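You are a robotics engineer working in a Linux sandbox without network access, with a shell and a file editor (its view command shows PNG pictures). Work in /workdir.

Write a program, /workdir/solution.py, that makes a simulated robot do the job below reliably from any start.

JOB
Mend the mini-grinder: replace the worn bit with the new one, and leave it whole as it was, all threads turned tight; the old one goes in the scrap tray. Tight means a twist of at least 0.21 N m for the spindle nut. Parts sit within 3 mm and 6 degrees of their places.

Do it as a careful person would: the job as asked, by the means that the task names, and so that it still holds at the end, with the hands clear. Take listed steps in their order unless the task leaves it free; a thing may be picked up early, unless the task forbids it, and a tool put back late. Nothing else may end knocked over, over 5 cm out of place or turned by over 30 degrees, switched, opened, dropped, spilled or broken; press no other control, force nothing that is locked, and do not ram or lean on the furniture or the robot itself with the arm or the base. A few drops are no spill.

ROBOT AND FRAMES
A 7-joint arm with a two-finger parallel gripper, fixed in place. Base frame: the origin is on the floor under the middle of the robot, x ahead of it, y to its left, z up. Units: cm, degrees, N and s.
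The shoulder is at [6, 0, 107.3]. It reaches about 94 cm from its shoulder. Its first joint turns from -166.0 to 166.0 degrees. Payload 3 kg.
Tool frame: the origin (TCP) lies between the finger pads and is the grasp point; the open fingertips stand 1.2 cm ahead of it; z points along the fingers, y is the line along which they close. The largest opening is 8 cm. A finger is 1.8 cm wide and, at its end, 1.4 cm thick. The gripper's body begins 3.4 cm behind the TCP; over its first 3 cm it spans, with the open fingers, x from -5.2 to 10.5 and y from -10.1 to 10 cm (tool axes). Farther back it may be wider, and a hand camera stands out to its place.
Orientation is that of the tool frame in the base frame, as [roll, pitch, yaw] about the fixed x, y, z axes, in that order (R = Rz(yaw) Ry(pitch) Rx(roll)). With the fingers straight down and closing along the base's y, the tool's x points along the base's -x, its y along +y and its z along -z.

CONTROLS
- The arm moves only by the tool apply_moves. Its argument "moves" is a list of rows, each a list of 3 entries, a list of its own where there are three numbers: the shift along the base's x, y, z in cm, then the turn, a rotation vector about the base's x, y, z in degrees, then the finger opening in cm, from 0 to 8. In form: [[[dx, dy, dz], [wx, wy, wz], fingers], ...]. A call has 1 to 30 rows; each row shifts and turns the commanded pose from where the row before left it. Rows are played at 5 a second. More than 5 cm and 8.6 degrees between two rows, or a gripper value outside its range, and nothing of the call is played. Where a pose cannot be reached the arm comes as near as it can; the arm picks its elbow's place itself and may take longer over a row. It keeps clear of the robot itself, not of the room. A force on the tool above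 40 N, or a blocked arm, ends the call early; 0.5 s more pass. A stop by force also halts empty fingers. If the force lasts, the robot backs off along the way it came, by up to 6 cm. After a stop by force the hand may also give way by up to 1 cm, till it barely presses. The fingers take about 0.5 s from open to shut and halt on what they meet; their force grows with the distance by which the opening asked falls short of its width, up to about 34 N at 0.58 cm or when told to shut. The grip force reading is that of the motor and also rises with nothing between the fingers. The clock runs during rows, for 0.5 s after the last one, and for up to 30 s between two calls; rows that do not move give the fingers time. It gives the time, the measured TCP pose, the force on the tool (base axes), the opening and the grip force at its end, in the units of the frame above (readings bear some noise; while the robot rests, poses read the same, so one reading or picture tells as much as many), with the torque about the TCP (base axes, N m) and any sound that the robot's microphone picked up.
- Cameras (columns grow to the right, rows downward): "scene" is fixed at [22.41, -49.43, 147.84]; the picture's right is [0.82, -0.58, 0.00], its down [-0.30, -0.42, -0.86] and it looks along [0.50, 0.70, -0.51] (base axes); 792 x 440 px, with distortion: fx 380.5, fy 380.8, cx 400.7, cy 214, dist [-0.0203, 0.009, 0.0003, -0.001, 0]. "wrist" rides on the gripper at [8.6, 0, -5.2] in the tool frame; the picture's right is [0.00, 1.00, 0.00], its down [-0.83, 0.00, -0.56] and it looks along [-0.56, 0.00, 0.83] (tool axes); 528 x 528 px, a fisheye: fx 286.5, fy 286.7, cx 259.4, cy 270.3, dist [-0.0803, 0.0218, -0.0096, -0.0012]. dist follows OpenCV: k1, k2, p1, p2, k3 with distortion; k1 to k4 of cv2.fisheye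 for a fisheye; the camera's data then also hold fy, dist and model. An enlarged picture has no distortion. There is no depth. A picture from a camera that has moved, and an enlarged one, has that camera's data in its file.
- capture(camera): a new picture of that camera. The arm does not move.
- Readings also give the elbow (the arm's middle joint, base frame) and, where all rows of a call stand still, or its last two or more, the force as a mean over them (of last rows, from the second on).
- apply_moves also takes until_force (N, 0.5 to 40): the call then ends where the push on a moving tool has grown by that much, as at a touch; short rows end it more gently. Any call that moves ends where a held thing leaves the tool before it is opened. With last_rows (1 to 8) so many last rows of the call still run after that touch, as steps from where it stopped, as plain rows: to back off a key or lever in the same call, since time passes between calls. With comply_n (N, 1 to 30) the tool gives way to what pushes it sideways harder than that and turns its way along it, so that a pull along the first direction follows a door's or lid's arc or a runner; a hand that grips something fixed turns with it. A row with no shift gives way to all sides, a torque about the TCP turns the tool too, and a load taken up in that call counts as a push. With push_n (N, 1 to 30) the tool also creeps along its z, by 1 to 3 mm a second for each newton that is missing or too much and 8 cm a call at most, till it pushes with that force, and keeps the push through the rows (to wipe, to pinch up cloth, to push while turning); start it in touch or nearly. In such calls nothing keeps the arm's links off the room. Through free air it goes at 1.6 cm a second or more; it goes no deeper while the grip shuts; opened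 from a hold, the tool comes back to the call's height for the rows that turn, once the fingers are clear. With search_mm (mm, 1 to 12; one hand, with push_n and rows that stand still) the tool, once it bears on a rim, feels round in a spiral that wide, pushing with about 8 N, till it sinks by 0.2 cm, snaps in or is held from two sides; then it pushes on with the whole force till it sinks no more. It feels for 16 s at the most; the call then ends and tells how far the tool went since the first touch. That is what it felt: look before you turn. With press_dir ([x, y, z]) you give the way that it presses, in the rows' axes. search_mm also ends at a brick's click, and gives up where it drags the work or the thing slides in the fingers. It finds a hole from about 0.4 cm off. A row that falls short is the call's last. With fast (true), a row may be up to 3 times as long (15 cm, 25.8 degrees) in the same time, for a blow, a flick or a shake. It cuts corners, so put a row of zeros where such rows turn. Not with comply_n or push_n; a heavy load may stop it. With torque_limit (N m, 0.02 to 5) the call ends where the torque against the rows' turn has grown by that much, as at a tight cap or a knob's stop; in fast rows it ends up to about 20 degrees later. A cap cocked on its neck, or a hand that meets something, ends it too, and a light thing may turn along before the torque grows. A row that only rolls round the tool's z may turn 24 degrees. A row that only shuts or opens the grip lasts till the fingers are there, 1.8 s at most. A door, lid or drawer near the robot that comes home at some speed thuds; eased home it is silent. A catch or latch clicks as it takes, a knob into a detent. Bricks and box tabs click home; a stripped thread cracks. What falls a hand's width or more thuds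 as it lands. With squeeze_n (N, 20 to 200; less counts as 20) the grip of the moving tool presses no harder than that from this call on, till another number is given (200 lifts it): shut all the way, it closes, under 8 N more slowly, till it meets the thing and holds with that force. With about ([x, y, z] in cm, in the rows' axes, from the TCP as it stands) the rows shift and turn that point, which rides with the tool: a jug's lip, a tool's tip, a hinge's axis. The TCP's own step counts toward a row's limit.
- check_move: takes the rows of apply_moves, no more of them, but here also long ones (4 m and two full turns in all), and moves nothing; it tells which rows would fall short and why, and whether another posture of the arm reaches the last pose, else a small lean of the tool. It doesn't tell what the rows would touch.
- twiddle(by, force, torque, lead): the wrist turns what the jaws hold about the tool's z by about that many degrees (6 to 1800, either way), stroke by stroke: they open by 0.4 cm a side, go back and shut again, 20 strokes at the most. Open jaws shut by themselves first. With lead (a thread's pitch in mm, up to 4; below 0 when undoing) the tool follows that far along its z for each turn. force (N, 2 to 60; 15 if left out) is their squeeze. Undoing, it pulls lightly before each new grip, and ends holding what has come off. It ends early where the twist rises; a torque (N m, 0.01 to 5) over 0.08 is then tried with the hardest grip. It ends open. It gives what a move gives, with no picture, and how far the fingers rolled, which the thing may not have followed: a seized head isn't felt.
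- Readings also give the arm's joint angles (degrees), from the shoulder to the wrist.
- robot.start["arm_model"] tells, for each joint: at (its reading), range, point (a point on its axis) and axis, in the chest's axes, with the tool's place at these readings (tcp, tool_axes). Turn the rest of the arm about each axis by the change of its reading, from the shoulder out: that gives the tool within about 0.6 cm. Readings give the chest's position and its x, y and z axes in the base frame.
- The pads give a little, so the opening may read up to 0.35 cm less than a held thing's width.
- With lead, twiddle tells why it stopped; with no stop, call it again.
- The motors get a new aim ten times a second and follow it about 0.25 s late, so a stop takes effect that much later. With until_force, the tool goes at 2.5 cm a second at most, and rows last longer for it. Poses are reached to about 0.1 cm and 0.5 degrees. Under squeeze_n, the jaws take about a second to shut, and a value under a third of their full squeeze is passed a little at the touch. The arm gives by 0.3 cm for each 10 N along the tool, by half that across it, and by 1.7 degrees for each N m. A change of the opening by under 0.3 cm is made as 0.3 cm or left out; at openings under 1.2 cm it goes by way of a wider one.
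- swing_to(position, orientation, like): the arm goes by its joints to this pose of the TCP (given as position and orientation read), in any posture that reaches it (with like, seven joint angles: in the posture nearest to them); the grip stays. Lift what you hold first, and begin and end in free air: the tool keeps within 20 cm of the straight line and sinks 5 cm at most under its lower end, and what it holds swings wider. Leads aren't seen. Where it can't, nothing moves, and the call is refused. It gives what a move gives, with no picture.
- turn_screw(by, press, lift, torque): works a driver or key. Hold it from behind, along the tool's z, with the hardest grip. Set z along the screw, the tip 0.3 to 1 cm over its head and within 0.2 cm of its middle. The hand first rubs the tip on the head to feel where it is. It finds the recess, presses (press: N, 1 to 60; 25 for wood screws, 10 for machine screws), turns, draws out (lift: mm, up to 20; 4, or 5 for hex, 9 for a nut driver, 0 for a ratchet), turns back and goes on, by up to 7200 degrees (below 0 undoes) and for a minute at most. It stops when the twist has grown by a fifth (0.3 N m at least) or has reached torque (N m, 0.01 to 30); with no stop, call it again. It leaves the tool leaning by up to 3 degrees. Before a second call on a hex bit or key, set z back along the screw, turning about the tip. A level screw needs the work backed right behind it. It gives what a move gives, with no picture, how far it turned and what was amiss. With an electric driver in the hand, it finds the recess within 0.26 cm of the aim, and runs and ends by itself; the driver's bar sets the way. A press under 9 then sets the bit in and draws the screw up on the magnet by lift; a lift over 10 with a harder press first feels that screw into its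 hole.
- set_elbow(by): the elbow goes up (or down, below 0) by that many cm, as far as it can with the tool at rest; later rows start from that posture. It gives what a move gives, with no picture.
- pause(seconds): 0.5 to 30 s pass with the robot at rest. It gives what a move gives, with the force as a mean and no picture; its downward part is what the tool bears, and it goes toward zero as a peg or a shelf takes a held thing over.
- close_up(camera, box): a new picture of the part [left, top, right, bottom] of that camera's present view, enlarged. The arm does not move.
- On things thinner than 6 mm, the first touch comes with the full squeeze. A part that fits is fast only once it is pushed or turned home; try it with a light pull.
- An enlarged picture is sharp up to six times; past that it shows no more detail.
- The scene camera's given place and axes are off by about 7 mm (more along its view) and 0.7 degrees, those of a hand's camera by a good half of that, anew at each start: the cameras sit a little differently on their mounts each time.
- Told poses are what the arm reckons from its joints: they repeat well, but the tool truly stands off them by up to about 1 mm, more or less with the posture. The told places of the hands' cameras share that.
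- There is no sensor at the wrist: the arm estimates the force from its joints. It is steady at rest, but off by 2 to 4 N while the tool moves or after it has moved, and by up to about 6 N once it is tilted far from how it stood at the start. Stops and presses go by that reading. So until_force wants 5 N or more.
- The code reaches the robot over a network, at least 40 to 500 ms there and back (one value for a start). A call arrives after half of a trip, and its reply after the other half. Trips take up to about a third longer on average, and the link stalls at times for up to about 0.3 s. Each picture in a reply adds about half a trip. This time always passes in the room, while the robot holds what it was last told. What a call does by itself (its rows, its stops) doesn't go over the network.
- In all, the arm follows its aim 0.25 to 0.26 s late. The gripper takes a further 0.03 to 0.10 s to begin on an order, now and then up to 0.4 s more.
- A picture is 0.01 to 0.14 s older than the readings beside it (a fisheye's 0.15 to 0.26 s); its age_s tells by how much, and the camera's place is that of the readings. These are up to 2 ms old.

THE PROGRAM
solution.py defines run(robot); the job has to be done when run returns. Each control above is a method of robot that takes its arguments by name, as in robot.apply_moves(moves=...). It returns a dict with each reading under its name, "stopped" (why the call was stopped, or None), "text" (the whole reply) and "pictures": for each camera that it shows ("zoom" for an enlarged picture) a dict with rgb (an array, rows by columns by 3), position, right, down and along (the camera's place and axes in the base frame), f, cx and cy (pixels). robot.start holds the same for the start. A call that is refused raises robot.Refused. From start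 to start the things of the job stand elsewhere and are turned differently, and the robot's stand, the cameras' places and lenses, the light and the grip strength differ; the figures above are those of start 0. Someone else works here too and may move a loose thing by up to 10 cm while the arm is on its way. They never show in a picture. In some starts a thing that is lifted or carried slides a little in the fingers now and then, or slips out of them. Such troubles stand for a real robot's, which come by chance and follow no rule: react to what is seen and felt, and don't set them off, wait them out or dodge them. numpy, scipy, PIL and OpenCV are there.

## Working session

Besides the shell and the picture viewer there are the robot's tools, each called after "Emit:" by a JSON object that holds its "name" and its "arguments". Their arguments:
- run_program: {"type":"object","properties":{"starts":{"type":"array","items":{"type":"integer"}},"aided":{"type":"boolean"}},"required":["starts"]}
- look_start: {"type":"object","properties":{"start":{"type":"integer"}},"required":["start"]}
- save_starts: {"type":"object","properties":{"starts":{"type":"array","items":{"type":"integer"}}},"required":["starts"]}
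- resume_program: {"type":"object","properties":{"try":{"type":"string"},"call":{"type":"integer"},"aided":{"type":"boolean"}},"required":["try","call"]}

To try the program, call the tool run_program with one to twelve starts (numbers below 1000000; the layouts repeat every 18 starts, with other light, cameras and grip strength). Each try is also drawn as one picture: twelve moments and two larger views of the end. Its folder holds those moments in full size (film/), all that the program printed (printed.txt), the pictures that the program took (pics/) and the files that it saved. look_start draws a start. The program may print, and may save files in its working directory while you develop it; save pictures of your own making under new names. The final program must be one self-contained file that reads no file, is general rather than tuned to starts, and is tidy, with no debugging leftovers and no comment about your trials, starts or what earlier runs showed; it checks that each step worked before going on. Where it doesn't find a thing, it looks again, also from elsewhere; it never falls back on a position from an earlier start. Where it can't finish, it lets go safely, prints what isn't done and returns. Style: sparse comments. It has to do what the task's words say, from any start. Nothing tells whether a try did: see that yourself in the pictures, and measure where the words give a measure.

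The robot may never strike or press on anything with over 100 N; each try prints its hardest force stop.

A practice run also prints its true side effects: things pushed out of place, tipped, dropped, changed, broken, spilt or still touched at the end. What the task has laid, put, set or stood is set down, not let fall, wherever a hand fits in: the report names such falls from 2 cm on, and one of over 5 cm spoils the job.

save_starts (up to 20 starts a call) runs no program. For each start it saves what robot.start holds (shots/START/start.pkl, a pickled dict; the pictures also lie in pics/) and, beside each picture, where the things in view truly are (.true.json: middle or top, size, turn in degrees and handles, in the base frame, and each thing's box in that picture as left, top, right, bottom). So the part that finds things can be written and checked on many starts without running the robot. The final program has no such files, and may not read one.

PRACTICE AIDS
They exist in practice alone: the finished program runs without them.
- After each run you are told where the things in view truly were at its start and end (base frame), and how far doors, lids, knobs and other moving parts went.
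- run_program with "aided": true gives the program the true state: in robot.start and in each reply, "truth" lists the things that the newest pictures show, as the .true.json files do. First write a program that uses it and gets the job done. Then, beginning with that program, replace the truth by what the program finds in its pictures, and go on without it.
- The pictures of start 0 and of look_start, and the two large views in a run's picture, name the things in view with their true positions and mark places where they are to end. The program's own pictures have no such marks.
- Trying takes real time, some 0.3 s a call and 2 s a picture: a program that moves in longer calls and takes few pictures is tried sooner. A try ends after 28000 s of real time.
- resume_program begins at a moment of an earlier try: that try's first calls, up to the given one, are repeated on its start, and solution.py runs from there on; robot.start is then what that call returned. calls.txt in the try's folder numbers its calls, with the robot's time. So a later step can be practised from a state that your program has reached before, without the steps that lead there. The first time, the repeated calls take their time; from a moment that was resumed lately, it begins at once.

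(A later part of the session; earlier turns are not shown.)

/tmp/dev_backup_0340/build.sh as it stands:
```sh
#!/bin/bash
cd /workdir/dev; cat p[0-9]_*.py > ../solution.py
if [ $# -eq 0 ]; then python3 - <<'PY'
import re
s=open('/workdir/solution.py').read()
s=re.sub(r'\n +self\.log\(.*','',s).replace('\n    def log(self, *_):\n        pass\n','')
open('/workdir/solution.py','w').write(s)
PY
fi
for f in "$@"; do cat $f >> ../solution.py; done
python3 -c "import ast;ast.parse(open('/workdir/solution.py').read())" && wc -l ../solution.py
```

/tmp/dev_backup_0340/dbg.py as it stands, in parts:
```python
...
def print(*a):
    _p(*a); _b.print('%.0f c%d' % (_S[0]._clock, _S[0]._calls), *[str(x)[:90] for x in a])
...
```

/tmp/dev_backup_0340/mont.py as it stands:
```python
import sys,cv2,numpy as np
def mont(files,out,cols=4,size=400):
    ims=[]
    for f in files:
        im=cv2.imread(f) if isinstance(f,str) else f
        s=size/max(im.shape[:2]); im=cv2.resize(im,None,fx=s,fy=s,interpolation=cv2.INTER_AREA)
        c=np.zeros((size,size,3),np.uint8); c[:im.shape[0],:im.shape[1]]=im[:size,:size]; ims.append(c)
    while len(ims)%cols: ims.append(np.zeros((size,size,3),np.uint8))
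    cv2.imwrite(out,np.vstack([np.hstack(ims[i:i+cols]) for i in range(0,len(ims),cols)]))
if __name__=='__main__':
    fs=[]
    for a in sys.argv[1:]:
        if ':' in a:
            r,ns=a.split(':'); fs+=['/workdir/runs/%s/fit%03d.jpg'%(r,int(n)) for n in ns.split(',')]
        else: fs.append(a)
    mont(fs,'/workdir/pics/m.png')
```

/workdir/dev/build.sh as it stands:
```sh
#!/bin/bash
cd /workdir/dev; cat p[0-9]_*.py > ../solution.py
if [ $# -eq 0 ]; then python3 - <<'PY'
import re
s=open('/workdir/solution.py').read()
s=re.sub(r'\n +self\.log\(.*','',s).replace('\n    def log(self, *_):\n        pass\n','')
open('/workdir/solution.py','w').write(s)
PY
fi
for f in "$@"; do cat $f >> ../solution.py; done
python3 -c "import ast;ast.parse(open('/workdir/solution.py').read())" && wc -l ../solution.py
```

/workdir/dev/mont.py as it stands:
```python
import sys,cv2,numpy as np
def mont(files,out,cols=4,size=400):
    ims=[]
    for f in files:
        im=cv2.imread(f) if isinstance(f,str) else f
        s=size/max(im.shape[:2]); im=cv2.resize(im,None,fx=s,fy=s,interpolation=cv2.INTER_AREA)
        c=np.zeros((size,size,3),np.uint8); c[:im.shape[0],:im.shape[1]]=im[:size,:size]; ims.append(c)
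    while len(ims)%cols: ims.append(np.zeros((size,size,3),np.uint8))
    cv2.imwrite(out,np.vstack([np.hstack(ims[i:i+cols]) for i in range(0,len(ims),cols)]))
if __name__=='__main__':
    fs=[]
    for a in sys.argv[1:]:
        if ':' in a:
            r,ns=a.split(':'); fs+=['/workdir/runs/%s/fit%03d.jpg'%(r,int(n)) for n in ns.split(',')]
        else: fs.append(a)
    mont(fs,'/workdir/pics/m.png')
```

View /workdir/runs/030_start85/film.png

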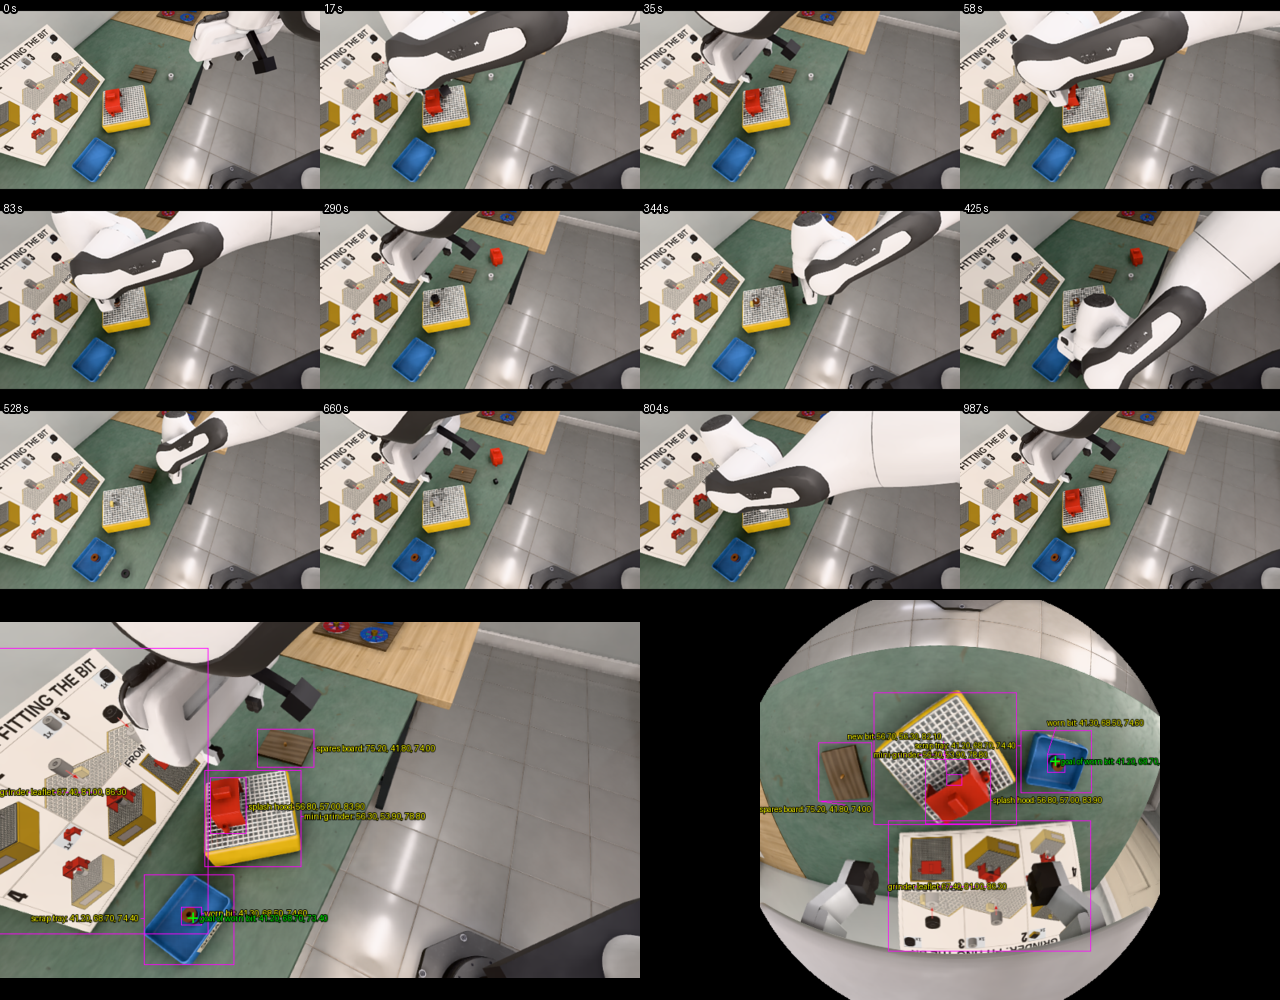

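```bash
cd /workdir/dev && ./build.sh && rm -rf /tmp/dev_backup_0440 && cp -r /workdir/dev /tmp/dev_backup_0440 && grep -n "log\b\|log(" ../solution.py | head; python3 -m pyflakes ../solution.py 2>/dev/null; tail -32 ../solution.py
```

```text
1504 ../solution.py
249:    r, g, b = np.moveaxis(np.log(rgb), -1, 0)
325:    good = seen & (height > 0.04) & (np.ptp(np.log(rib), axis=1) < 0.5)
377:    return np.median(colour[np.argsort(np.ptp(np.log(colour), axis=1))[:len(colour) // 2]], 0)
                    self.survey()
                step()
                return True
            except (Trouble, self.robot.Refused, ValueError, IndexError, cv2.error) as trouble:
                print(f"Trouble: {trouble}")
                self.recover()
        return False

    def let_go(self):
        if self.held and not self.attempt(lambda: self.held and self.park()):
            self.arm.lower(self.bench.level, step=1.0)
            self.release()
            self.arm.rise(10.0)


def run(robot):
    job = Job(robot)
    steps = [("find the grinder", job.get_bearings),
             ("find the new bit", lambda: job.locate(NEW)),
             ("take the hood off", lambda: job.take_off(HOOD)),
             ("take the nut off", lambda: job.take_off(NUT)),
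             ("put the worn bit in the scrap tray", job.scrap),
             ("fit the new bit", lambda: job.fit(NEW)),
             ("screw the nut on tight", job.screw_on),
             ("fit the hood", lambda: job.fit(HOOD)),
             ("see that the worn bit is still in the tray", job.scrap)]
    for index, (_, step) in enumerate(steps):
        if not job.attempt(step):
            job.let_go()
            print("Not done:", "; ".join(what for what, _ in steps[index:]))
            return
    print("Done.")
```

Emit:
{"name": "run_program", "arguments": {"starts": [112,113,114,115,116,117,118,119,120,121,122,123]}}

```text
start 112: the program ran to its end; ended at 755 s after 285 calls; force stops 0; side effects: none; picture: runs/031_start112/film.png
truly, at the start (base frame, cm): mini-grinder middle [58.7, 45.6, 78.8], turned -82.0 degrees; new bit middle [68.7, 29.0, 74.2], turned 148.0 degrees; splash hood middle [61.8, 46.0, 83.9], turned -82.0 degrees; spindle nut middle [61.1, 45.9, 84.1], turned -82.0 degrees; worn bit middle [61.1, 45.9, 82.1], turned -82.0 degrees; mini scrap top [42.7, 60.5, 73.4], turned -71.0 degrees; scrap tray middle [42.7, 60.5, 74.4], turned -71.0 degrees
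truly, at the end (base frame, cm): mini-grinder middle [58.8, 45.5, 78.8], turned -82.0 degrees; new bit middle [61.1, 45.8, 82.1], turned -83.0 degrees; splash hood middle [61.9, 45.9, 83.9], turned -82.0 degrees; worn bit middle [42.6, 60.6, 74.6], turned -82.0 degrees; mini scrap top [42.7, 60.5, 73.4], turned -71.0 degrees; spares board middle [75.9, 33.9, 74.0], turned -36.0 degrees; scrap tray middle [42.7, 60.5, 74.4], turned -71.0 degrees; grinder leaflet middle [77.0, 65.1, 86.3], turned -47.0 degrees
Done.

start 113: the program ran to its end; ended at 618 s after 247 calls; force stops 0; side effects: none; picture: runs/031_start113/film.png
truly, at the start (base frame, cm): mini-grinder middle [66.9, 40.7, 78.8], turned -57.0 degrees; new bit middle [69.2, 22.3, 74.2], turned 74.0 degrees; splash hood middle [69.6, 42.4, 83.9], turned -57.0 degrees; spindle nut middle [68.9, 42.0, 84.1], turned -57.0 degrees; worn bit middle [68.9, 42.0, 82.1], turned -57.0 degrees; mini scrap top [45.9, 62.1, 73.4], turned -44.0 degrees
truly, at the end (base frame, cm): mini-grinder middle [67.0, 40.8, 78.8], turned -57.0 degrees; new bit middle [69.0, 42.1, 82.1], turned 37.0 degrees; splash hood middle [69.6, 42.5, 83.9], turned -57.0 degrees; spindle nut middle [69.0, 42.1, 84.1], turned 97.0 degrees; worn bit middle [45.9, 61.9, 74.6], turned -57.0 degrees; mini scrap top [45.9, 62.1, 73.4], turned -44.0 degrees; grinder leaflet middle [82.0, 61.4, 86.3], turned -40.0 degrees; spares board middle [83.2, 28.5, 74.0], turned -71.0 degrees; scrap tray middle [45.9, 62.1, 74.4], turned -44.0 degrees
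Done.

start 114: the program ran to its end; ended at 795 s after 334 calls; force stops 0; side effects: none; picture: runs/031_start114/film.png
truly, at the start (base frame, cm): mini-grinder middle [52.4, 23.5, 78.8], turned -19.0 degrees; new bit middle [62.6, 11.1, 74.2], turned 96.0 degrees; splash hood middle [53.4, 26.5, 83.9], turned -19.0 degrees; spindle nut middle [53.1, 25.8, 84.1], turned -19.0 degrees; worn bit middle [53.1, 25.8, 82.1], turned -19.0 degrees; mini scrap top [33.5, 41.5, 73.4], turned -47.0 degrees
truly, at the end (base frame, cm): mini-grinder middle [52.3, 23.6, 78.8], turned -19.0 degrees; new bit middle [53.1, 25.9, 82.1], turned 148.0 degrees; splash hood middle [53.3, 26.6, 83.9], turned -18.0 degrees; spindle nut middle [53.1, 25.9, 84.1], turned -76.0 degrees; worn bit middle [33.4, 41.4, 74.6], turned -168.0 degrees; mini scrap top [33.5, 41.5, 73.4], turned -47.0 degrees; scrap tray middle [33.5, 41.5, 74.4], turned -47.0 degrees; spares board middle [71.3, 11.6, 74.0], turned -74.0 degrees; grinder leaflet middle [78.1, 43.6, 86.3], turned -44.0 degrees
Trouble: a move was stopped: stopped in row 4: the held thing left the tool; the commanded pose is now the measured one
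Trouble: a move was stopped: stopped in row 4: the held thing left the tool; the commanded pose is now the measured one
Trouble: the splash hood did not come up with the fingers
Done.

start 115: the program ran to its end; ended at 671 s after 305 calls; force stops 0; side effects: none; picture: runs/031_start115/film.png
truly, at the start (base frame, cm): mini-grinder middle [50.4, 47.0, 78.8], turned -54.0 degrees; new bit middle [67.5, 37.7, 75.2], turned 62.0 degrees; splash hood middle [52.9, 48.9, 83.9], turned -54.0 degrees; spindle nut middle [52.3, 48.4, 84.1], turned -54.0 degrees; worn bit middle [52.3, 48.4, 82.1], turned -54.0 degrees; mini scrap top [32.6, 66.8, 73.4], turned -51.0 degrees; spares board middle [64.7, 37.6, 74.0], turned -56.0 degrees; scrap tray middle [32.6, 66.8, 74.4], turned -51.0 degrees
truly, at the end (base frame, cm): mini-grinder middle [50.4, 47.0, 78.8], turned -54.0 degrees; new bit middle [52.4, 48.4, 82.1], turned -3.0 degrees; splash hood middle [52.9, 48.9, 83.9], turned -54.0 degrees; spindle nut middle [52.4, 48.4, 84.1], turned 92.0 degrees; worn bit middle [32.8, 66.9, 74.6], turned -54.0 degrees; mini scrap top [32.6, 66.8, 73.4], turned -51.0 degrees; spares board middle [64.7, 37.6, 74.0], turned -56.0 degrees; scrap tray middle [32.6, 66.8, 74.4], turned -51.0 degrees
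Trouble: a move was stopped: stopped in row 7: the held thing left the tool; the commanded pose is now the measured one
Trouble: the spindle nut is not where it was
Done.

start 116: the program ran to its end; ended at 728 s after 238 calls; force stops 0; side effects: none; picture: runs/031_start116/film.png
truly, at the start (base frame, cm): mini-grinder middle [42.6, 38.2, 78.8], turned -27.0 degrees; new bit middle [63.6, 36.6, 74.2], turned 46.0 degrees; splash hood middle [44.0, 41.0, 83.9], turned -27.0 degrees; worn bit middle [43.7, 40.4, 82.1], turned -27.0 degrees; mini scrap top [33.0, 61.9, 73.4], turned -45.0 degrees; scrap tray middle [33.0, 61.9, 74.4], turned -45.0 degrees
truly, at the end (base frame, cm): mini-grinder middle [42.5, 38.3, 78.8], turned -27.0 degrees; new bit middle [43.6, 40.5, 82.1], turned 72.0 degrees; splash hood middle [43.9, 41.1, 83.9], turned -27.0 degrees; worn bit middle [33.2, 61.6, 74.6], turned -27.0 degrees; mini scrap top [33.0, 61.9, 73.4], turned -45.0 degrees; spares board middle [56.3, 20.1, 74.0], turned -26.0 degrees; grinder leaflet middle [69.1, 51.7, 86.3], turned -46.0 degrees; scrap tray middle [33.0, 61.9, 74.4], turned -45.0 degrees
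Done.

start 117: the program ran to its end; ended at 656 s after 248 calls; force stops 0; side effects: none; picture: runs/031_start117/film.png
truly, at the start (base frame, cm): mini-grinder middle [59.1, 46.1, 78.8], turned -39.0 degrees; new bit middle [75.4, 29.8, 75.2], turned 31.0 degrees; splash hood middle [61.1, 48.5, 83.9], turned -39.0 degrees; spindle nut middle [60.6, 48.0, 84.1], turned -39.0 degrees; worn bit middle [60.6, 48.0, 82.1], turned -39.0 degrees; mini scrap top [43.9, 61.9, 73.4], turned -36.0 degrees; spares board middle [72.7, 25.0, 74.0], turned -11.0 degrees
truly, at the end (base frame, cm): mini-grinder middle [59.1, 46.1, 78.8], turned -39.0 degrees; new bit middle [60.6, 47.9, 82.1], turned 35.0 degrees; splash hood middle [61.0, 48.5, 83.9], turned -39.0 degrees; spindle nut middle [60.6, 48.0, 84.1], turned 111.0 degrees; worn bit middle [43.9, 61.8, 74.6], turned -39.0 degrees; mini scrap top [43.9, 61.9, 73.4], turned -36.0 degrees; grinder leaflet middle [72.8, 68.4, 86.3], turned -45.0 degrees; scrap tray middle [43.9, 61.9, 74.4], turned -36.0 degrees; spares board middle [72.7, 25.0, 74.0], turned -11.0 degrees
Done.

start 118: the program ran to its end; ended at 671 s after 273 calls; force stops 0; side effects: none; picture: runs/031_start118/film.png
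truly, at the start (base frame, cm): mini-grinder middle [51.8, 52.1, 78.8], turned -12.0 degrees; new bit middle [69.4, 45.6, 74.2], turned 46.0 degrees; splash hood middle [52.4, 55.2, 83.9], turned -12.0 degrees; spindle nut middle [52.3, 54.5, 84.1], turned -12.0 degrees; worn bit middle [52.3, 54.5, 82.1], turned -12.0 degrees; mini scrap top [43.0, 76.9, 73.4], turned -50.0 degrees; spares board middle [64.0, 30.7, 74.0], turned -62.0 degrees
truly, at the end (base frame, cm): mini-grinder middle [51.8, 52.1, 78.8], turned -12.0 degrees; new bit middle [52.3, 54.5, 82.1], turned 0.0 degrees; splash hood middle [52.4, 55.2, 83.9], turned -12.0 degrees; worn bit middle [43.2, 77.1, 74.6], turned -11.0 degrees; mini scrap top [43.0, 76.9, 73.4], turned -50.0 degrees; spares board middle [64.0, 30.7, 74.0], turned -62.0 degrees; scrap tray middle [43.0, 76.9, 74.4], turned -50.0 degrees; grinder leaflet middle [80.6, 66.4, 86.3], turned -30.0 degrees
Done.

start 119: the program ran to its end; ended at 669 s after 303 calls; force stops 0; side effects: none; picture: runs/031_start119/film.png
truly, at the start (base frame, cm): mini-grinder middle [66.5, 45.7, 78.8], turned -58.0 degrees; new bit middle [70.8, 20.4, 74.2], turned -55.0 degrees; splash hood middle [69.2, 47.4, 83.9], turned -58.0 degrees; spindle nut middle [68.6, 47.0, 84.1], turned -58.0 degrees; worn bit middle [68.6, 47.0, 82.1], turned -58.0 degrees; mini scrap top [48.6, 62.1, 73.4], turned -62.0 degrees
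truly, at the end (base frame, cm): mini-grinder middle [66.6, 45.7, 78.8], turned -58.0 degrees; new bit middle [68.6, 46.9, 82.1], turned 137.0 degrees; splash hood middle [69.2, 47.3, 83.9], turned -58.0 degrees; spindle nut middle [68.6, 47.0, 84.1], turned 103.0 degrees; worn bit middle [48.5, 62.1, 74.6], turned -58.0 degrees; mini scrap top [48.6, 62.1, 73.4], turned -62.0 degrees; grinder leaflet middle [84.0, 63.6, 86.3], turned -46.0 degrees; spares board middle [77.8, 25.6, 74.0], turned -55.0 degrees; scrap tray middle [48.6, 62.1, 74.4], turned -62.0 degrees
Trouble: the new bit is not where it was
Done.

start 120: the program ran to its end; ended at 647 s after 286 calls; force stops 0; side effects: none; picture: runs/031_start120/film.png
truly, at the start (base frame, cm): mini-grinder middle [56.1, 45.1, 78.8], turned -51.0 degrees; new bit middle [69.6, 35.4, 74.2], turned 14.0 degrees; splash hood middle [58.5, 47.1, 83.9], turned -51.0 degrees; spindle nut middle [58.0, 46.6, 84.1], turned -51.0 degrees; worn bit middle [58.0, 46.6, 82.1], turned -51.0 degrees; mini scrap top [33.6, 53.0, 73.4], turned -5.0 degrees; scrap tray middle [33.6, 53.0, 74.4], turned -5.0 degrees
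truly, at the end (base frame, cm): mini-grinder middle [56.1, 45.2, 78.8], turned -51.0 degrees; new bit middle [57.9, 46.6, 82.1], turned -65.0 degrees; splash hood middle [58.5, 47.1, 83.9], turned -51.0 degrees; spindle nut middle [57.9, 46.7, 84.1], turned 111.0 degrees; worn bit middle [33.8, 53.0, 74.6], turned -45.0 degrees; mini scrap top [33.6, 53.0, 73.4], turned -5.0 degrees; grinder leaflet middle [71.2, 65.1, 86.3], turned -38.0 degrees; scrap tray middle [33.6, 53.0, 74.4], turned -5.0 degrees; spares board middle [75.0, 24.0, 74.0], turned -54.0 degrees
Trouble: the worn bit did not come up with the fingers
Trouble: the new bit does not go on
Done.

start 121: the program ran to its end; ended at 613 s after 243 calls; force stops 0; side effects: none; picture: runs/031_start121/film.png
truly, at the start (base frame, cm): mini-grinder middle [56.3, 53.8, 78.8], turned -8.0 degrees; new bit middle [67.7, 29.4, 74.2], turned -122.0 degrees; splash hood middle [56.8, 57.0, 83.9], turned -8.0 degrees; spindle nut middle [56.7, 56.2, 84.1], turned -8.0 degrees; worn bit middle [56.7, 56.2, 82.1], turned -8.0 degrees; mini scrap top [41.2, 68.7, 73.4], turned -49.0 degrees
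truly, at the end (base frame, cm): mini-grinder middle [56.4, 53.9, 78.8], turned -8.0 degrees; new bit middle [56.7, 56.3, 82.1], turned -123.0 degrees; splash hood middle [56.8, 57.0, 83.9], turned -8.0 degrees; worn bit middle [41.2, 68.6, 74.6], turned 7.0 degrees; mini scrap top [41.2, 68.7, 73.4], turned -49.0 degrees; scrap tray middle [41.2, 68.7, 74.4], turned -49.0 degrees; spares board middle [75.2, 41.8, 74.0], turned -38.0 degrees; grinder leaflet middle [67.4, 81.0, 86.3], turned -38.0 degrees
Done.

start 122: the program ran to its end; ended at 628 s after 256 calls; force stops 0; side effects: none; picture: runs/031_start122/film.png
truly, at the start (base frame, cm): mini-grinder middle [62.5, 36.9, 78.8], turned -37.0 degrees; new bit middle [81.4, 37.5, 74.2], turned -98.0 degrees; splash hood middle [64.4, 39.5, 83.9], turned -37.0 degrees; spindle nut middle [64.0, 38.9, 84.1], turned -37.0 degrees; worn bit middle [64.0, 38.9, 82.1], turned -37.0 degrees; mini scrap top [42.9, 50.1, 73.4], turned -66.0 degrees; scrap tray middle [42.9, 50.1, 74.4], turned -66.0 degrees
truly, at the end (base frame, cm): mini-grinder middle [62.5, 36.9, 78.8], turned -37.0 degrees; new bit middle [64.0, 38.8, 82.1], turned 7.0 degrees; splash hood middle [64.4, 39.4, 83.9], turned -37.0 degrees; spindle nut middle [64.0, 38.9, 84.1], turned 119.0 degrees; worn bit middle [42.9, 49.9, 74.6], turned -37.0 degrees; mini scrap top [42.9, 50.1, 73.4], turned -66.0 degrees; scrap tray middle [42.9, 50.1, 74.4], turned -66.0 degrees; spares board middle [75.6, 21.4, 74.0], turned -51.0 degrees; grinder leaflet middle [80.7, 62.5, 86.3], turned -50.0 degrees
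Done.

start 123: the program ran to its end; ended at 614 s after 249 calls; force stops 0; side effects: none; picture: runs/031_start123/film.png
truly, at the start (base frame, cm): mini-grinder middle [62.3, 36.9, 78.8], turned -61.0 degrees; new bit middle [78.1, 31.8, 74.2], turned 47.0 degrees; splash hood middle [65.0, 38.4, 83.9], turned -61.0 degrees; spindle nut middle [64.4, 38.1, 84.1], turned -61.0 degrees; worn bit middle [64.4, 38.1, 82.1], turned -61.0 degrees; mini scrap top [54.9, 57.3, 73.4], turned -11.0 degrees; scrap tray middle [54.9, 57.3, 74.4], turned -11.0 degrees
truly, at the end (base frame, cm): mini-grinder middle [62.3, 37.0, 78.8], turned -61.0 degrees; new bit middle [64.4, 38.2, 82.1], turned 51.0 degrees; splash hood middle [65.0, 38.5, 83.9], turned -61.0 degrees; spindle nut middle [64.4, 38.1, 84.1], turned 111.0 degrees; worn bit middle [54.6, 56.9, 74.6], turned -61.0 degrees; mini scrap top [54.9, 57.3, 73.4], turned -11.0 degrees; scrap tray middle [54.9, 57.3, 74.4], turned -11.0 degrees; spares board middle [88.8, 30.4, 74.0], turned -40.0 degrees
Done.
```

```bash
cd /workdir/dev && python3 - <<'EOF'
import glob,cv2
from mont import mont
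ims=[]
for s in (112,116,118,121):
    z=sorted(glob.glob('/workdir/runs/031_start%d/pics/*_zoom.png'%s))
    for f in (z[-8],z[-7],z[-2],z[-1]):
        im=cv2.imread(f); cv2.putText(im,'%d %s'%(s,f.split('/')[-1][:3]),(8,40),0,1.2,(0,255,255),2); ims.append(im)
mont(ims,'/workdir/pics/m.png',4,300)
EOF
ls ../runs/031_start112; cat ../runs/031_start114/printed.txt
```

```text
calls.txt
film
film.png
pics
printed.txt
solution.py
Trouble: a move was stopped: stopped in row 4: the held thing left the tool; the commanded pose is now the measured one
Trouble: a move was stopped: stopped in row 4: the held thing left the tool; the commanded pose is now the measured one
Trouble: the splash hood did not come up with the fingers
Done.
```

View /workdir/pics/m.png

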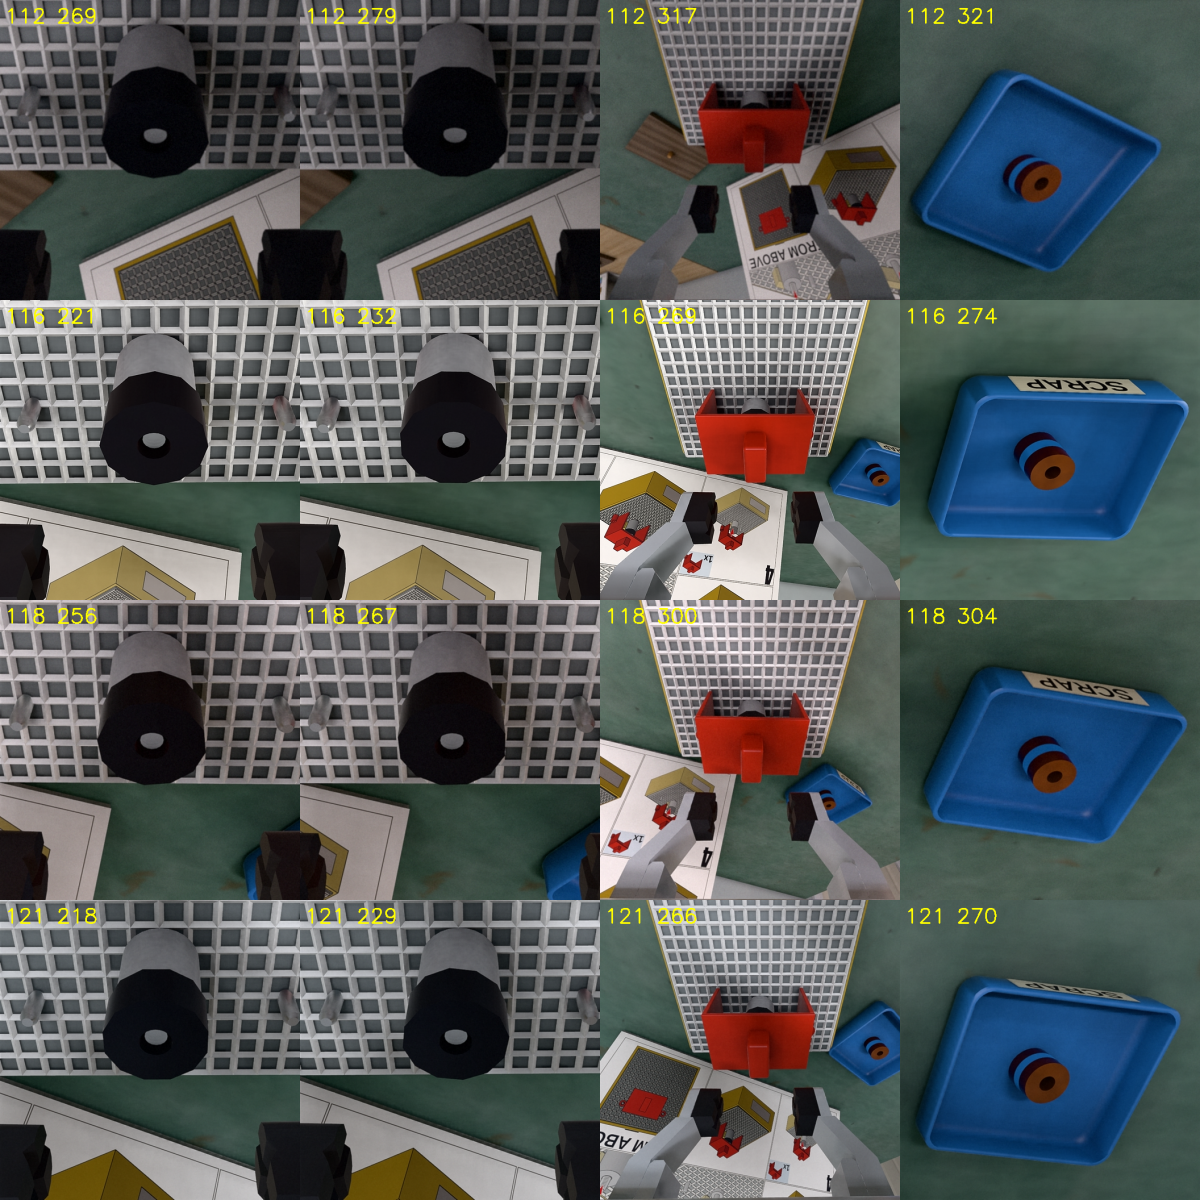

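```bash
cd /workdir && cp solution.py /workdir/dev/final_0430.py && grep -n "twiddle" runs/031_start121/calls.txt; sed -n 183,215p runs/031_start121/calls.txt | tr '\n' ';'
```

```text
68:68 145.7 s twiddle
69:69 221.1 s twiddle
70:70 265.7 s twiddle
170:170 456.7 s twiddle
178:178 529.7 s twiddle
183 536.9 s close_up;184 537.9 s apply_moves;185 539.9 s apply_moves;186 541.3 s apply_moves;187 547.9 s apply_moves;188 549.3 s apply_moves;189 550.2 s apply_moves;190 553.5 s apply_moves;191 554.6 s pause;192 554.7 s capture;193 554.9 s close_up;194 556.0 s apply_moves;195 557.8 s apply_moves;196 559.2 s apply_moves;197 561.2 s apply_moves;198 562.6 s apply_moves;199 563.6 s apply_moves;200 564.6 s apply_moves;201 565.7 s pause;202 565.8 s capture;203 566.0 s close_up;204 567.0 s apply_moves;205 569.0 s apply_moves;206 570.4 s apply_moves;207 572.3 s apply_moves;208 573.7 s apply_moves;209 575.1 s apply_moves;210 576.1 s apply_moves;211 577.2 s pause;212 577.3 s capture;213 577.5 s close_up;214 579.2 s apply_moves;215 580.3 s pause;
```

```bash
cd /workdir && cat > solution.py <<'EOF'
def run(robot):
    def show(t, r): print(t, r['position'][2], round(r['orientation'][2], 1), 'torque z', r['ft_torque'][2], r['width'])
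    show('start', robot.start)
    show('shut', robot.apply_moves(moves=[[[0,0,0],[0,0,0],0]]*4))
    for i in range(12):
        show('undo', robot.apply_moves(moves=[[[0,0,0],[0,0,0.8],0]]*2))
EOF
```

```text
(no output)
```

Emit:
{"name": "resume_program", "arguments": {"try": "031_start121", "call": 208}}

```text
start 121: the program ran to its end; ended at 587 s after 13 calls; force stops 0; side effects: mini nut is still touched; picture: runs/032_start121/film.png
truly, at the start (base frame, cm): mini-grinder middle [56.3, 53.8, 78.8], turned -8.0 degrees; new bit middle [67.7, 29.4, 74.2], turned -122.0 degrees; splash hood middle [56.8, 57.0, 83.9], turned -8.0 degrees; spindle nut middle [56.7, 56.2, 84.1], turned -8.0 degrees; worn bit middle [56.7, 56.2, 82.1], turned -8.0 degrees; mini scrap top [41.2, 68.7, 73.4], turned -49.0 degrees
truly, at the end (base frame, cm): mini-grinder middle [56.4, 53.9, 78.8], turned -8.0 degrees; new bit middle [56.7, 56.3, 82.1], turned -123.0 degrees; splash hood middle [39.3, 53.4, 76.3], turned -8.0 degrees; spindle nut middle [56.7, 56.3, 84.1], turned -15.0 degrees; worn bit middle [41.2, 68.6, 74.6], turned 7.0 degrees; mini scrap top [41.2, 68.7, 73.4], turned -49.0 degrees; scrap tray middle [41.2, 68.7, 74.4], turned -49.0 degrees; spares board middle [75.2, 41.8, 74.0], turned -38.0 degrees; grinder leaflet middle [67.4, 81.0, 86.3], turned -38.0 degrees
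start 85.06 -107.2 torque z -0.04 4.35
shut 85.06 -107.2 torque z 0.01 2.64
undo 85.06 -106.2 torque z -0.47 2.64
undo 85.06 -104.8 torque z -0.3 2.64
undo 85.06 -102.9 torque z -0.23 2.64
undo 85.06 -101.3 torque z -0.3 2.64
undo 85.06 -99.8 torque z -0.24 2.64
undo 85.06 -98.1 torque z -0.27 2.64
undo 85.06 -96.3 torque z -0.37 2.64
undo 85.06 -94.9 torque z -0.29 2.64
undo 85.06 -93.2 torque z -0.34 2.64
undo 85.06 -91.5 torque z -0.19 2.64
undo 85.06 -90.0 torque z -0.31 2.64
undo 85.06 -88.3 torque z -0.27 2.64
```

```bash
cd /workdir && cp dev/final_0430.py solution.py && wc -l solution.py
```

```text
1504 solution.py
```

Emit:
{"name": "run_program", "arguments": {"starts": [124,125,126,127,128,129,130,131,132,133,134,135]}}

```text
start 124: the program ran to its end; ended at 715 s after 261 calls; force stops 0; side effects: none; picture: runs/033_start124/film.png
truly, at the start (base frame, cm): mini-grinder middle [57.8, 42.9, 78.8], turned -85.0 degrees; new bit middle [72.3, 29.3, 74.6], turned -66.0 degrees; splash hood middle [60.9, 43.2, 83.9], turned -85.0 degrees; spindle nut middle [60.2, 43.1, 84.1], turned -85.0 degrees; worn bit middle [60.2, 43.1, 82.1], turned -85.0 degrees; mini scrap top [36.3, 59.2, 73.4], turned -63.0 degrees
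truly, at the end (base frame, cm): mini-grinder middle [57.8, 43.0, 78.8], turned -85.0 degrees; new bit middle [60.2, 43.2, 82.1], turned 129.0 degrees; splash hood middle [60.9, 43.2, 83.9], turned -86.0 degrees; worn bit middle [36.4, 59.2, 74.6], turned -85.0 degrees; mini scrap top [36.3, 59.2, 73.4], turned -63.0 degrees; grinder leaflet middle [80.1, 57.4, 86.3], turned -51.0 degrees; scrap tray middle [36.3, 59.2, 74.4], turned -63.0 degrees; spares board middle [80.1, 28.5, 74.0], turned -45.0 degrees
Done.

start 125: the program ran to its end; ended at 603 s after 234 calls; force stops 0; side effects: none; picture: runs/033_start125/film.png
truly, at the start (base frame, cm): mini-grinder middle [63.0, 32.2, 78.8], turned -9.0 degrees; new bit middle [75.7, 15.7, 74.2], turned 76.0 degrees; splash hood middle [63.5, 35.3, 83.9], turned -9.0 degrees; spindle nut middle [63.4, 34.6, 84.1], turned -9.0 degrees; worn bit middle [63.4, 34.6, 82.1], turned -9.0 degrees; mini scrap top [38.4, 44.1, 73.4], turned -56.0 degrees; scrap tray middle [38.4, 44.1, 74.4], turned -56.0 degrees
truly, at the end (base frame, cm): mini-grinder middle [63.0, 32.2, 78.8], turned -9.0 degrees; new bit middle [63.3, 34.6, 82.1], turned 77.0 degrees; splash hood middle [63.4, 35.3, 83.9], turned -9.0 degrees; spindle nut middle [63.3, 34.6, 84.1], turned -29.0 degrees; worn bit middle [38.5, 44.1, 74.6], turned -9.0 degrees; mini scrap top [38.4, 44.1, 73.4], turned -56.0 degrees; scrap tray middle [38.4, 44.1, 74.4], turned -56.0 degrees; grinder leaflet middle [87.4, 42.4, 86.3], turned -43.0 degrees; spares board middle [82.8, 20.2, 74.0], turned -31.0 degrees
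Done.

start 126: the program ran to its end; ended at 614 s after 265 calls; force stops 0; side effects: none; picture: runs/033_start126/film.png
truly, at the start (base frame, cm): mini-grinder middle [49.7, 46.2, 78.8], turned -66.0 degrees; new bit middle [66.5, 35.7, 74.2], turned 137.0 degrees; splash hood middle [52.6, 47.5, 83.9], turned -66.0 degrees; spindle nut middle [51.9, 47.1, 84.1], turned -66.0 degrees; worn bit middle [51.9, 47.1, 82.1], turned -66.0 degrees; mini scrap top [36.5, 64.6, 73.4], turned -57.0 degrees; scrap tray middle [36.5, 64.6, 74.4], turned -57.0 degrees
truly, at the end (base frame, cm): mini-grinder middle [49.7, 46.2, 78.8], turned -66.0 degrees; new bit middle [51.9, 47.1, 82.1], turned 149.0 degrees; splash hood middle [52.6, 47.4, 83.9], turned -66.0 degrees; worn bit middle [36.7, 64.5, 74.6], turned -65.0 degrees; mini scrap top [36.5, 64.6, 73.4], turned -57.0 degrees; scrap tray middle [36.5, 64.6, 74.4], turned -57.0 degrees; grinder leaflet middle [66.9, 69.4, 86.3], turned -33.0 degrees; spares board middle [65.0, 21.1, 74.0], turned -56.0 degrees
Done.

start 127: the program ran to its end; ended at 669 s after 261 calls; force stops 0; side effects: none; picture: runs/033_start127/film.png
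truly, at the start (base frame, cm): mini-grinder middle [44.2, 28.3, 78.8], turned -41.0 degrees; new bit middle [64.9, 20.4, 74.2], turned 173.0 degrees; splash hood middle [46.3, 30.7, 83.9], turned -41.0 degrees; spindle nut middle [45.8, 30.1, 84.1], turned -41.0 degrees; worn bit middle [45.8, 30.1, 82.1], turned -41.0 degrees; mini scrap top [37.1, 47.7, 73.4], turned -37.0 degrees; spares board middle [70.5, 11.9, 74.0], turned -30.0 degrees; grinder leaflet middle [65.7, 48.2, 86.3], turned -44.0 degrees
truly, at the end (base frame, cm): mini-grinder middle [44.2, 28.4, 78.8], turned -41.0 degrees; new bit middle [45.8, 30.2, 82.1], turned 172.0 degrees; splash hood middle [46.2, 30.7, 83.9], turned -41.0 degrees; spindle nut middle [45.8, 30.2, 84.1], turned 56.0 degrees; worn bit middle [37.2, 47.5, 74.6], turned -11.0 degrees; mini scrap top [37.1, 47.7, 73.4], turned -37.0 degrees; scrap tray middle [37.1, 47.7, 74.4], turned -37.0 degrees; grinder leaflet middle [65.7, 48.2, 86.3], turned -44.0 degrees
Done.

start 128: the program ran to its end; ended at 616 s after 248 calls; force stops 0; side effects: none; picture: runs/033_start128/film.png
truly, at the start (base frame, cm): mini-grinder middle [42.5, 34.6, 78.8], turned -52.0 degrees; new bit middle [54.9, 15.7, 74.2], turned 61.0 degrees; splash hood middle [45.0, 36.5, 83.9], turned -52.0 degrees; worn bit middle [44.4, 36.1, 82.1], turned -52.0 degrees; mini scrap top [25.3, 46.8, 73.4], turned -63.0 degrees; scrap tray middle [25.3, 46.8, 74.4], turned -63.0 degrees; grinder leaflet middle [56.9, 55.6, 86.3], turned -55.0 degrees
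truly, at the end (base frame, cm): mini-grinder middle [42.5, 34.6, 78.8], turned -53.0 degrees; new bit middle [44.4, 36.0, 82.1], turned 61.0 degrees; splash hood middle [45.0, 36.5, 83.9], turned -53.0 degrees; spindle nut middle [44.4, 36.1, 84.1], turned 138.0 degrees; worn bit middle [25.1, 46.7, 74.6], turned -82.0 degrees; mini scrap top [25.3, 46.8, 73.4], turned -63.0 degrees; scrap tray middle [25.3, 46.8, 74.4], turned -63.0 degrees; grinder leaflet middle [56.9, 55.6, 86.3], turned -55.0 degrees
Done.

start 129: the program ran to its end; ended at 619 s after 265 calls; force stops 0; side effects: none; picture: runs/033_start129/film.png
truly, at the start (base frame, cm): mini-grinder middle [60.1, 40.8, 78.8], turned -48.0 degrees; new bit middle [67.5, 18.8, 75.2], turned 128.0 degrees; splash hood middle [62.4, 42.9, 83.9], turned -48.0 degrees; spindle nut middle [61.9, 42.4, 84.1], turned -48.0 degrees; worn bit middle [61.9, 42.4, 82.1], turned -48.0 degrees; mini scrap top [33.8, 55.1, 73.4], turned -11.0 degrees; scrap tray middle [33.8, 55.1, 74.4], turned -11.0 degrees
truly, at the end (base frame, cm): mini-grinder middle [60.1, 40.9, 78.8], turned -48.0 degrees; new bit middle [61.9, 42.4, 82.1], turned 122.0 degrees; splash hood middle [62.4, 42.9, 83.9], turned -48.0 degrees; spindle nut middle [61.9, 42.5, 84.1], turned 93.0 degrees; worn bit middle [33.9, 55.3, 74.6], turned -48.0 degrees; mini scrap top [33.8, 55.1, 73.4], turned -11.0 degrees; grinder leaflet middle [73.0, 63.2, 86.3], turned -52.0 degrees; spares board middle [70.7, 17.9, 74.0], turned -63.0 degrees; scrap tray middle [33.8, 55.1, 74.4], turned -11.0 degrees
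Trouble: the splash hood does not go on
Done.

start 130: the program ran to its end; ended at 922 s after 387 calls; force stops 0; side effects: none; picture: runs/033_start130/film.png
truly, at the start (base frame, cm): mini-grinder middle [58.7, 45.6, 78.8], turned -82.0 degrees; new bit middle [68.7, 29.0, 74.2], turned 148.0 degrees; splash hood middle [61.8, 46.0, 83.9], turned -82.0 degrees; spindle nut middle [61.1, 45.9, 84.1], turned -82.0 degrees; worn bit middle [61.1, 45.9, 82.1], turned -82.0 degrees; mini scrap top [42.7, 60.5, 73.4], turned -71.0 degrees
truly, at the end (base frame, cm): mini-grinder middle [58.8, 45.5, 78.8], turned -82.0 degrees; new bit middle [61.1, 45.9, 82.1], turned -82.0 degrees; splash hood middle [61.8, 45.9, 83.9], turned -82.0 degrees; worn bit middle [42.6, 60.7, 74.6], turned -82.0 degrees; mini scrap top [42.7, 60.5, 73.4], turned -71.0 degrees; spares board middle [75.9, 33.9, 74.0], turned -36.0 degrees; scrap tray middle [42.7, 60.5, 74.4], turned -71.0 degrees; grinder leaflet middle [77.0, 65.1, 86.3], turned -47.0 degrees
Trouble: a move was stopped: stopped in row 4: the held thing left the tool; the commanded pose is now the measured one
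Trouble: the splash hood did not come up with the fingers
Done.

start 131: the program ran to its end; ended at 635 s after 249 calls; force stops 0; side effects: none; picture: runs/033_start131/film.png
truly, at the start (base frame, cm): mini-grinder middle [66.9, 40.7, 78.8], turned -57.0 degrees; new bit middle [69.2, 22.3, 74.2], turned 74.0 degrees; splash hood middle [69.6, 42.4, 83.9], turned -57.0 degrees; spindle nut middle [68.9, 42.0, 84.1], turned -57.0 degrees; worn bit middle [68.9, 42.0, 82.1], turned -57.0 degrees; mini scrap top [45.9, 62.1, 73.4], turned -44.0 degrees; spares board middle [83.2, 28.5, 74.0], turned -71.0 degrees
truly, at the end (base frame, cm): mini-grinder middle [66.9, 40.7, 78.8], turned -57.0 degrees; new bit middle [69.0, 42.0, 82.1], turned 37.0 degrees; splash hood middle [69.6, 42.4, 83.9], turned -57.0 degrees; spindle nut middle [69.0, 42.0, 84.1], turned 103.0 degrees; worn bit middle [46.0, 62.1, 74.6], turned -57.0 degrees; mini scrap top [45.9, 62.1, 73.4], turned -44.0 degrees; grinder leaflet middle [82.0, 61.4, 86.3], turned -40.0 degrees; spares board middle [83.2, 28.5, 74.0], turned -71.0 degrees; scrap tray middle [45.9, 62.1, 74.4], turned -44.0 degrees
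Done.

start 132: the program ran to its end; ended at 664 s after 292 calls; force stops 0; side effects: none; picture: runs/033_start132/film.png
truly, at the start (base frame, cm): mini-grinder middle [52.4, 23.5, 78.8], turned -19.0 degrees; new bit middle [62.6, 11.1, 74.2], turned 96.0 degrees; splash hood middle [53.4, 26.5, 83.9], turned -19.0 degrees; spindle nut middle [53.1, 25.8, 84.1], turned -19.0 degrees; worn bit middle [53.1, 25.8, 82.1], turned -19.0 degrees; mini scrap top [33.5, 41.5, 73.4], turned -47.0 degrees; spares board middle [71.3, 11.6, 74.0], turned -74.0 degrees
truly, at the end (base frame, cm): mini-grinder middle [52.3, 23.6, 78.8], turned -19.0 degrees; new bit middle [53.0, 25.9, 82.1], turned 130.0 degrees; splash hood middle [53.3, 26.5, 83.9], turned -19.0 degrees; spindle nut middle [53.1, 25.9, 84.1], turned -35.0 degrees; worn bit middle [33.6, 41.4, 74.6], turned -19.0 degrees; mini scrap top [33.5, 41.5, 73.4], turned -47.0 degrees; scrap tray middle [33.5, 41.5, 74.4], turned -47.0 degrees; spares board middle [71.3, 11.6, 74.0], turned -74.0 degrees; grinder leaflet middle [78.1, 43.6, 86.3], turned -44.0 degrees
Done.

start 133: the program ran to its end; ended at 713 s after 263 calls; force stops 0; side effects: none; picture: runs/033_start133/film.png
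truly, at the start (base frame, cm): mini-grinder middle [50.4, 47.0, 78.8], turned -54.0 degrees; new bit middle [67.5, 37.7, 75.2], turned 62.0 degrees; splash hood middle [52.9, 48.9, 83.9], turned -54.0 degrees; spindle nut middle [52.3, 48.4, 84.1], turned -54.0 degrees; worn bit middle [52.3, 48.4, 82.1], turned -54.0 degrees; mini scrap top [32.6, 66.8, 73.4], turned -51.0 degrees; scrap tray middle [32.6, 66.8, 74.4], turned -51.0 degrees
truly, at the end (base frame, cm): mini-grinder middle [50.4, 47.1, 78.8], turned -54.0 degrees; new bit middle [52.3, 48.5, 82.1], turned 85.0 degrees; splash hood middle [52.9, 48.9, 83.9], turned -53.0 degrees; spindle nut middle [52.3, 48.5, 84.1], turned 83.0 degrees; worn bit middle [32.5, 66.7, 74.6], turned -54.0 degrees; mini scrap top [32.6, 66.8, 73.4], turned -51.0 degrees; spares board middle [64.7, 37.6, 74.0], turned -56.0 degrees; scrap tray middle [32.6, 66.8, 74.4], turned -51.0 degrees
Done.

start 134: the program ran to its end; ended at 602 s after 250 calls; force stops 0; side effects: none; picture: runs/033_start134/film.png
truly, at the start (base frame, cm): mini-grinder middle [42.6, 38.2, 78.8], turned -27.0 degrees; new bit middle [63.6, 36.6, 74.2], turned 46.0 degrees; splash hood middle [44.0, 41.0, 83.9], turned -27.0 degrees; spindle nut middle [43.7, 40.4, 84.1], turned -27.0 degrees; worn bit middle [43.7, 40.4, 82.1], turned -27.0 degrees; mini scrap top [33.0, 61.9, 73.4], turned -45.0 degrees; spares board middle [56.3, 20.1, 74.0], turned -26.0 degrees
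truly, at the end (base frame, cm): mini-grinder middle [42.6, 38.3, 78.8], turned -27.0 degrees; new bit middle [43.7, 40.4, 82.1], turned 72.0 degrees; splash hood middle [44.0, 41.0, 83.9], turned -27.0 degrees; worn bit middle [33.2, 61.6, 74.6], turned -27.0 degrees; mini scrap top [33.0, 61.9, 73.4], turned -45.0 degrees; spares board middle [56.3, 20.1, 74.0], turned -26.0 degrees; grinder leaflet middle [69.1, 51.7, 86.3], turned -46.0 degrees; scrap tray middle [33.0, 61.9, 74.4], turned -45.0 degrees
Done.

start 135: the program ran to its end; ended at 631 s after 251 calls; force stops 0; side effects: none; picture: runs/033_start135/film.png
truly, at the start (base frame, cm): mini-grinder middle [59.1, 46.1, 78.8], turned -39.0 degrees; new bit middle [75.4, 29.8, 75.2], turned 31.0 degrees; splash hood middle [61.1, 48.5, 83.9], turned -39.0 degrees; spindle nut middle [60.6, 48.0, 84.1], turned -39.0 degrees; worn bit middle [60.6, 48.0, 82.1], turned -39.0 degrees; mini scrap top [43.9, 61.9, 73.4], turned -36.0 degrees; scrap tray middle [43.9, 61.9, 74.4], turned -36.0 degrees
truly, at the end (base frame, cm): mini-grinder middle [59.1, 46.1, 78.8], turned -39.0 degrees; new bit middle [60.6, 48.0, 82.1], turned 33.0 degrees; splash hood middle [61.0, 48.5, 83.9], turned -39.0 degrees; spindle nut middle [60.6, 48.0, 84.1], turned 113.0 degrees; worn bit middle [44.1, 61.8, 74.6], turned -39.0 degrees; mini scrap top [43.9, 61.9, 73.4], turned -36.0 degrees; grinder leaflet middle [72.8, 68.4, 86.3], turned -45.0 degrees; scrap tray middle [43.9, 61.9, 74.4], turned -36.0 degrees; spares board middle [72.7, 25.0, 74.0], turned -11.0 degrees
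Done.
```

```bash
cd /workdir/dev && cat > zm.py <<'EOF'
import glob,cv2,sys
from mont import mont
ims=[]
for a in sys.argv[1:]:
    run,_,r=a.partition(':')
    z=sorted(glob.glob('/workdir/runs/%s/pics/*_zoom.png'%run))
    i0,i1=map(int,r.split('-')) if r else (0,999)
    for i,f in list(enumerate(z))[i0:i1]:
        im=cv2.imread(f); cv2.putText(im,'%s #%d'%(run[-3:],i),(8,60),0,2,(0,255,255),4); ims.append(im)
mont(ims,'/workdir/pics/m.png',10,150)
EOF
python3 zm.py 031_start114 033_start130
```

```text
(no output)
```

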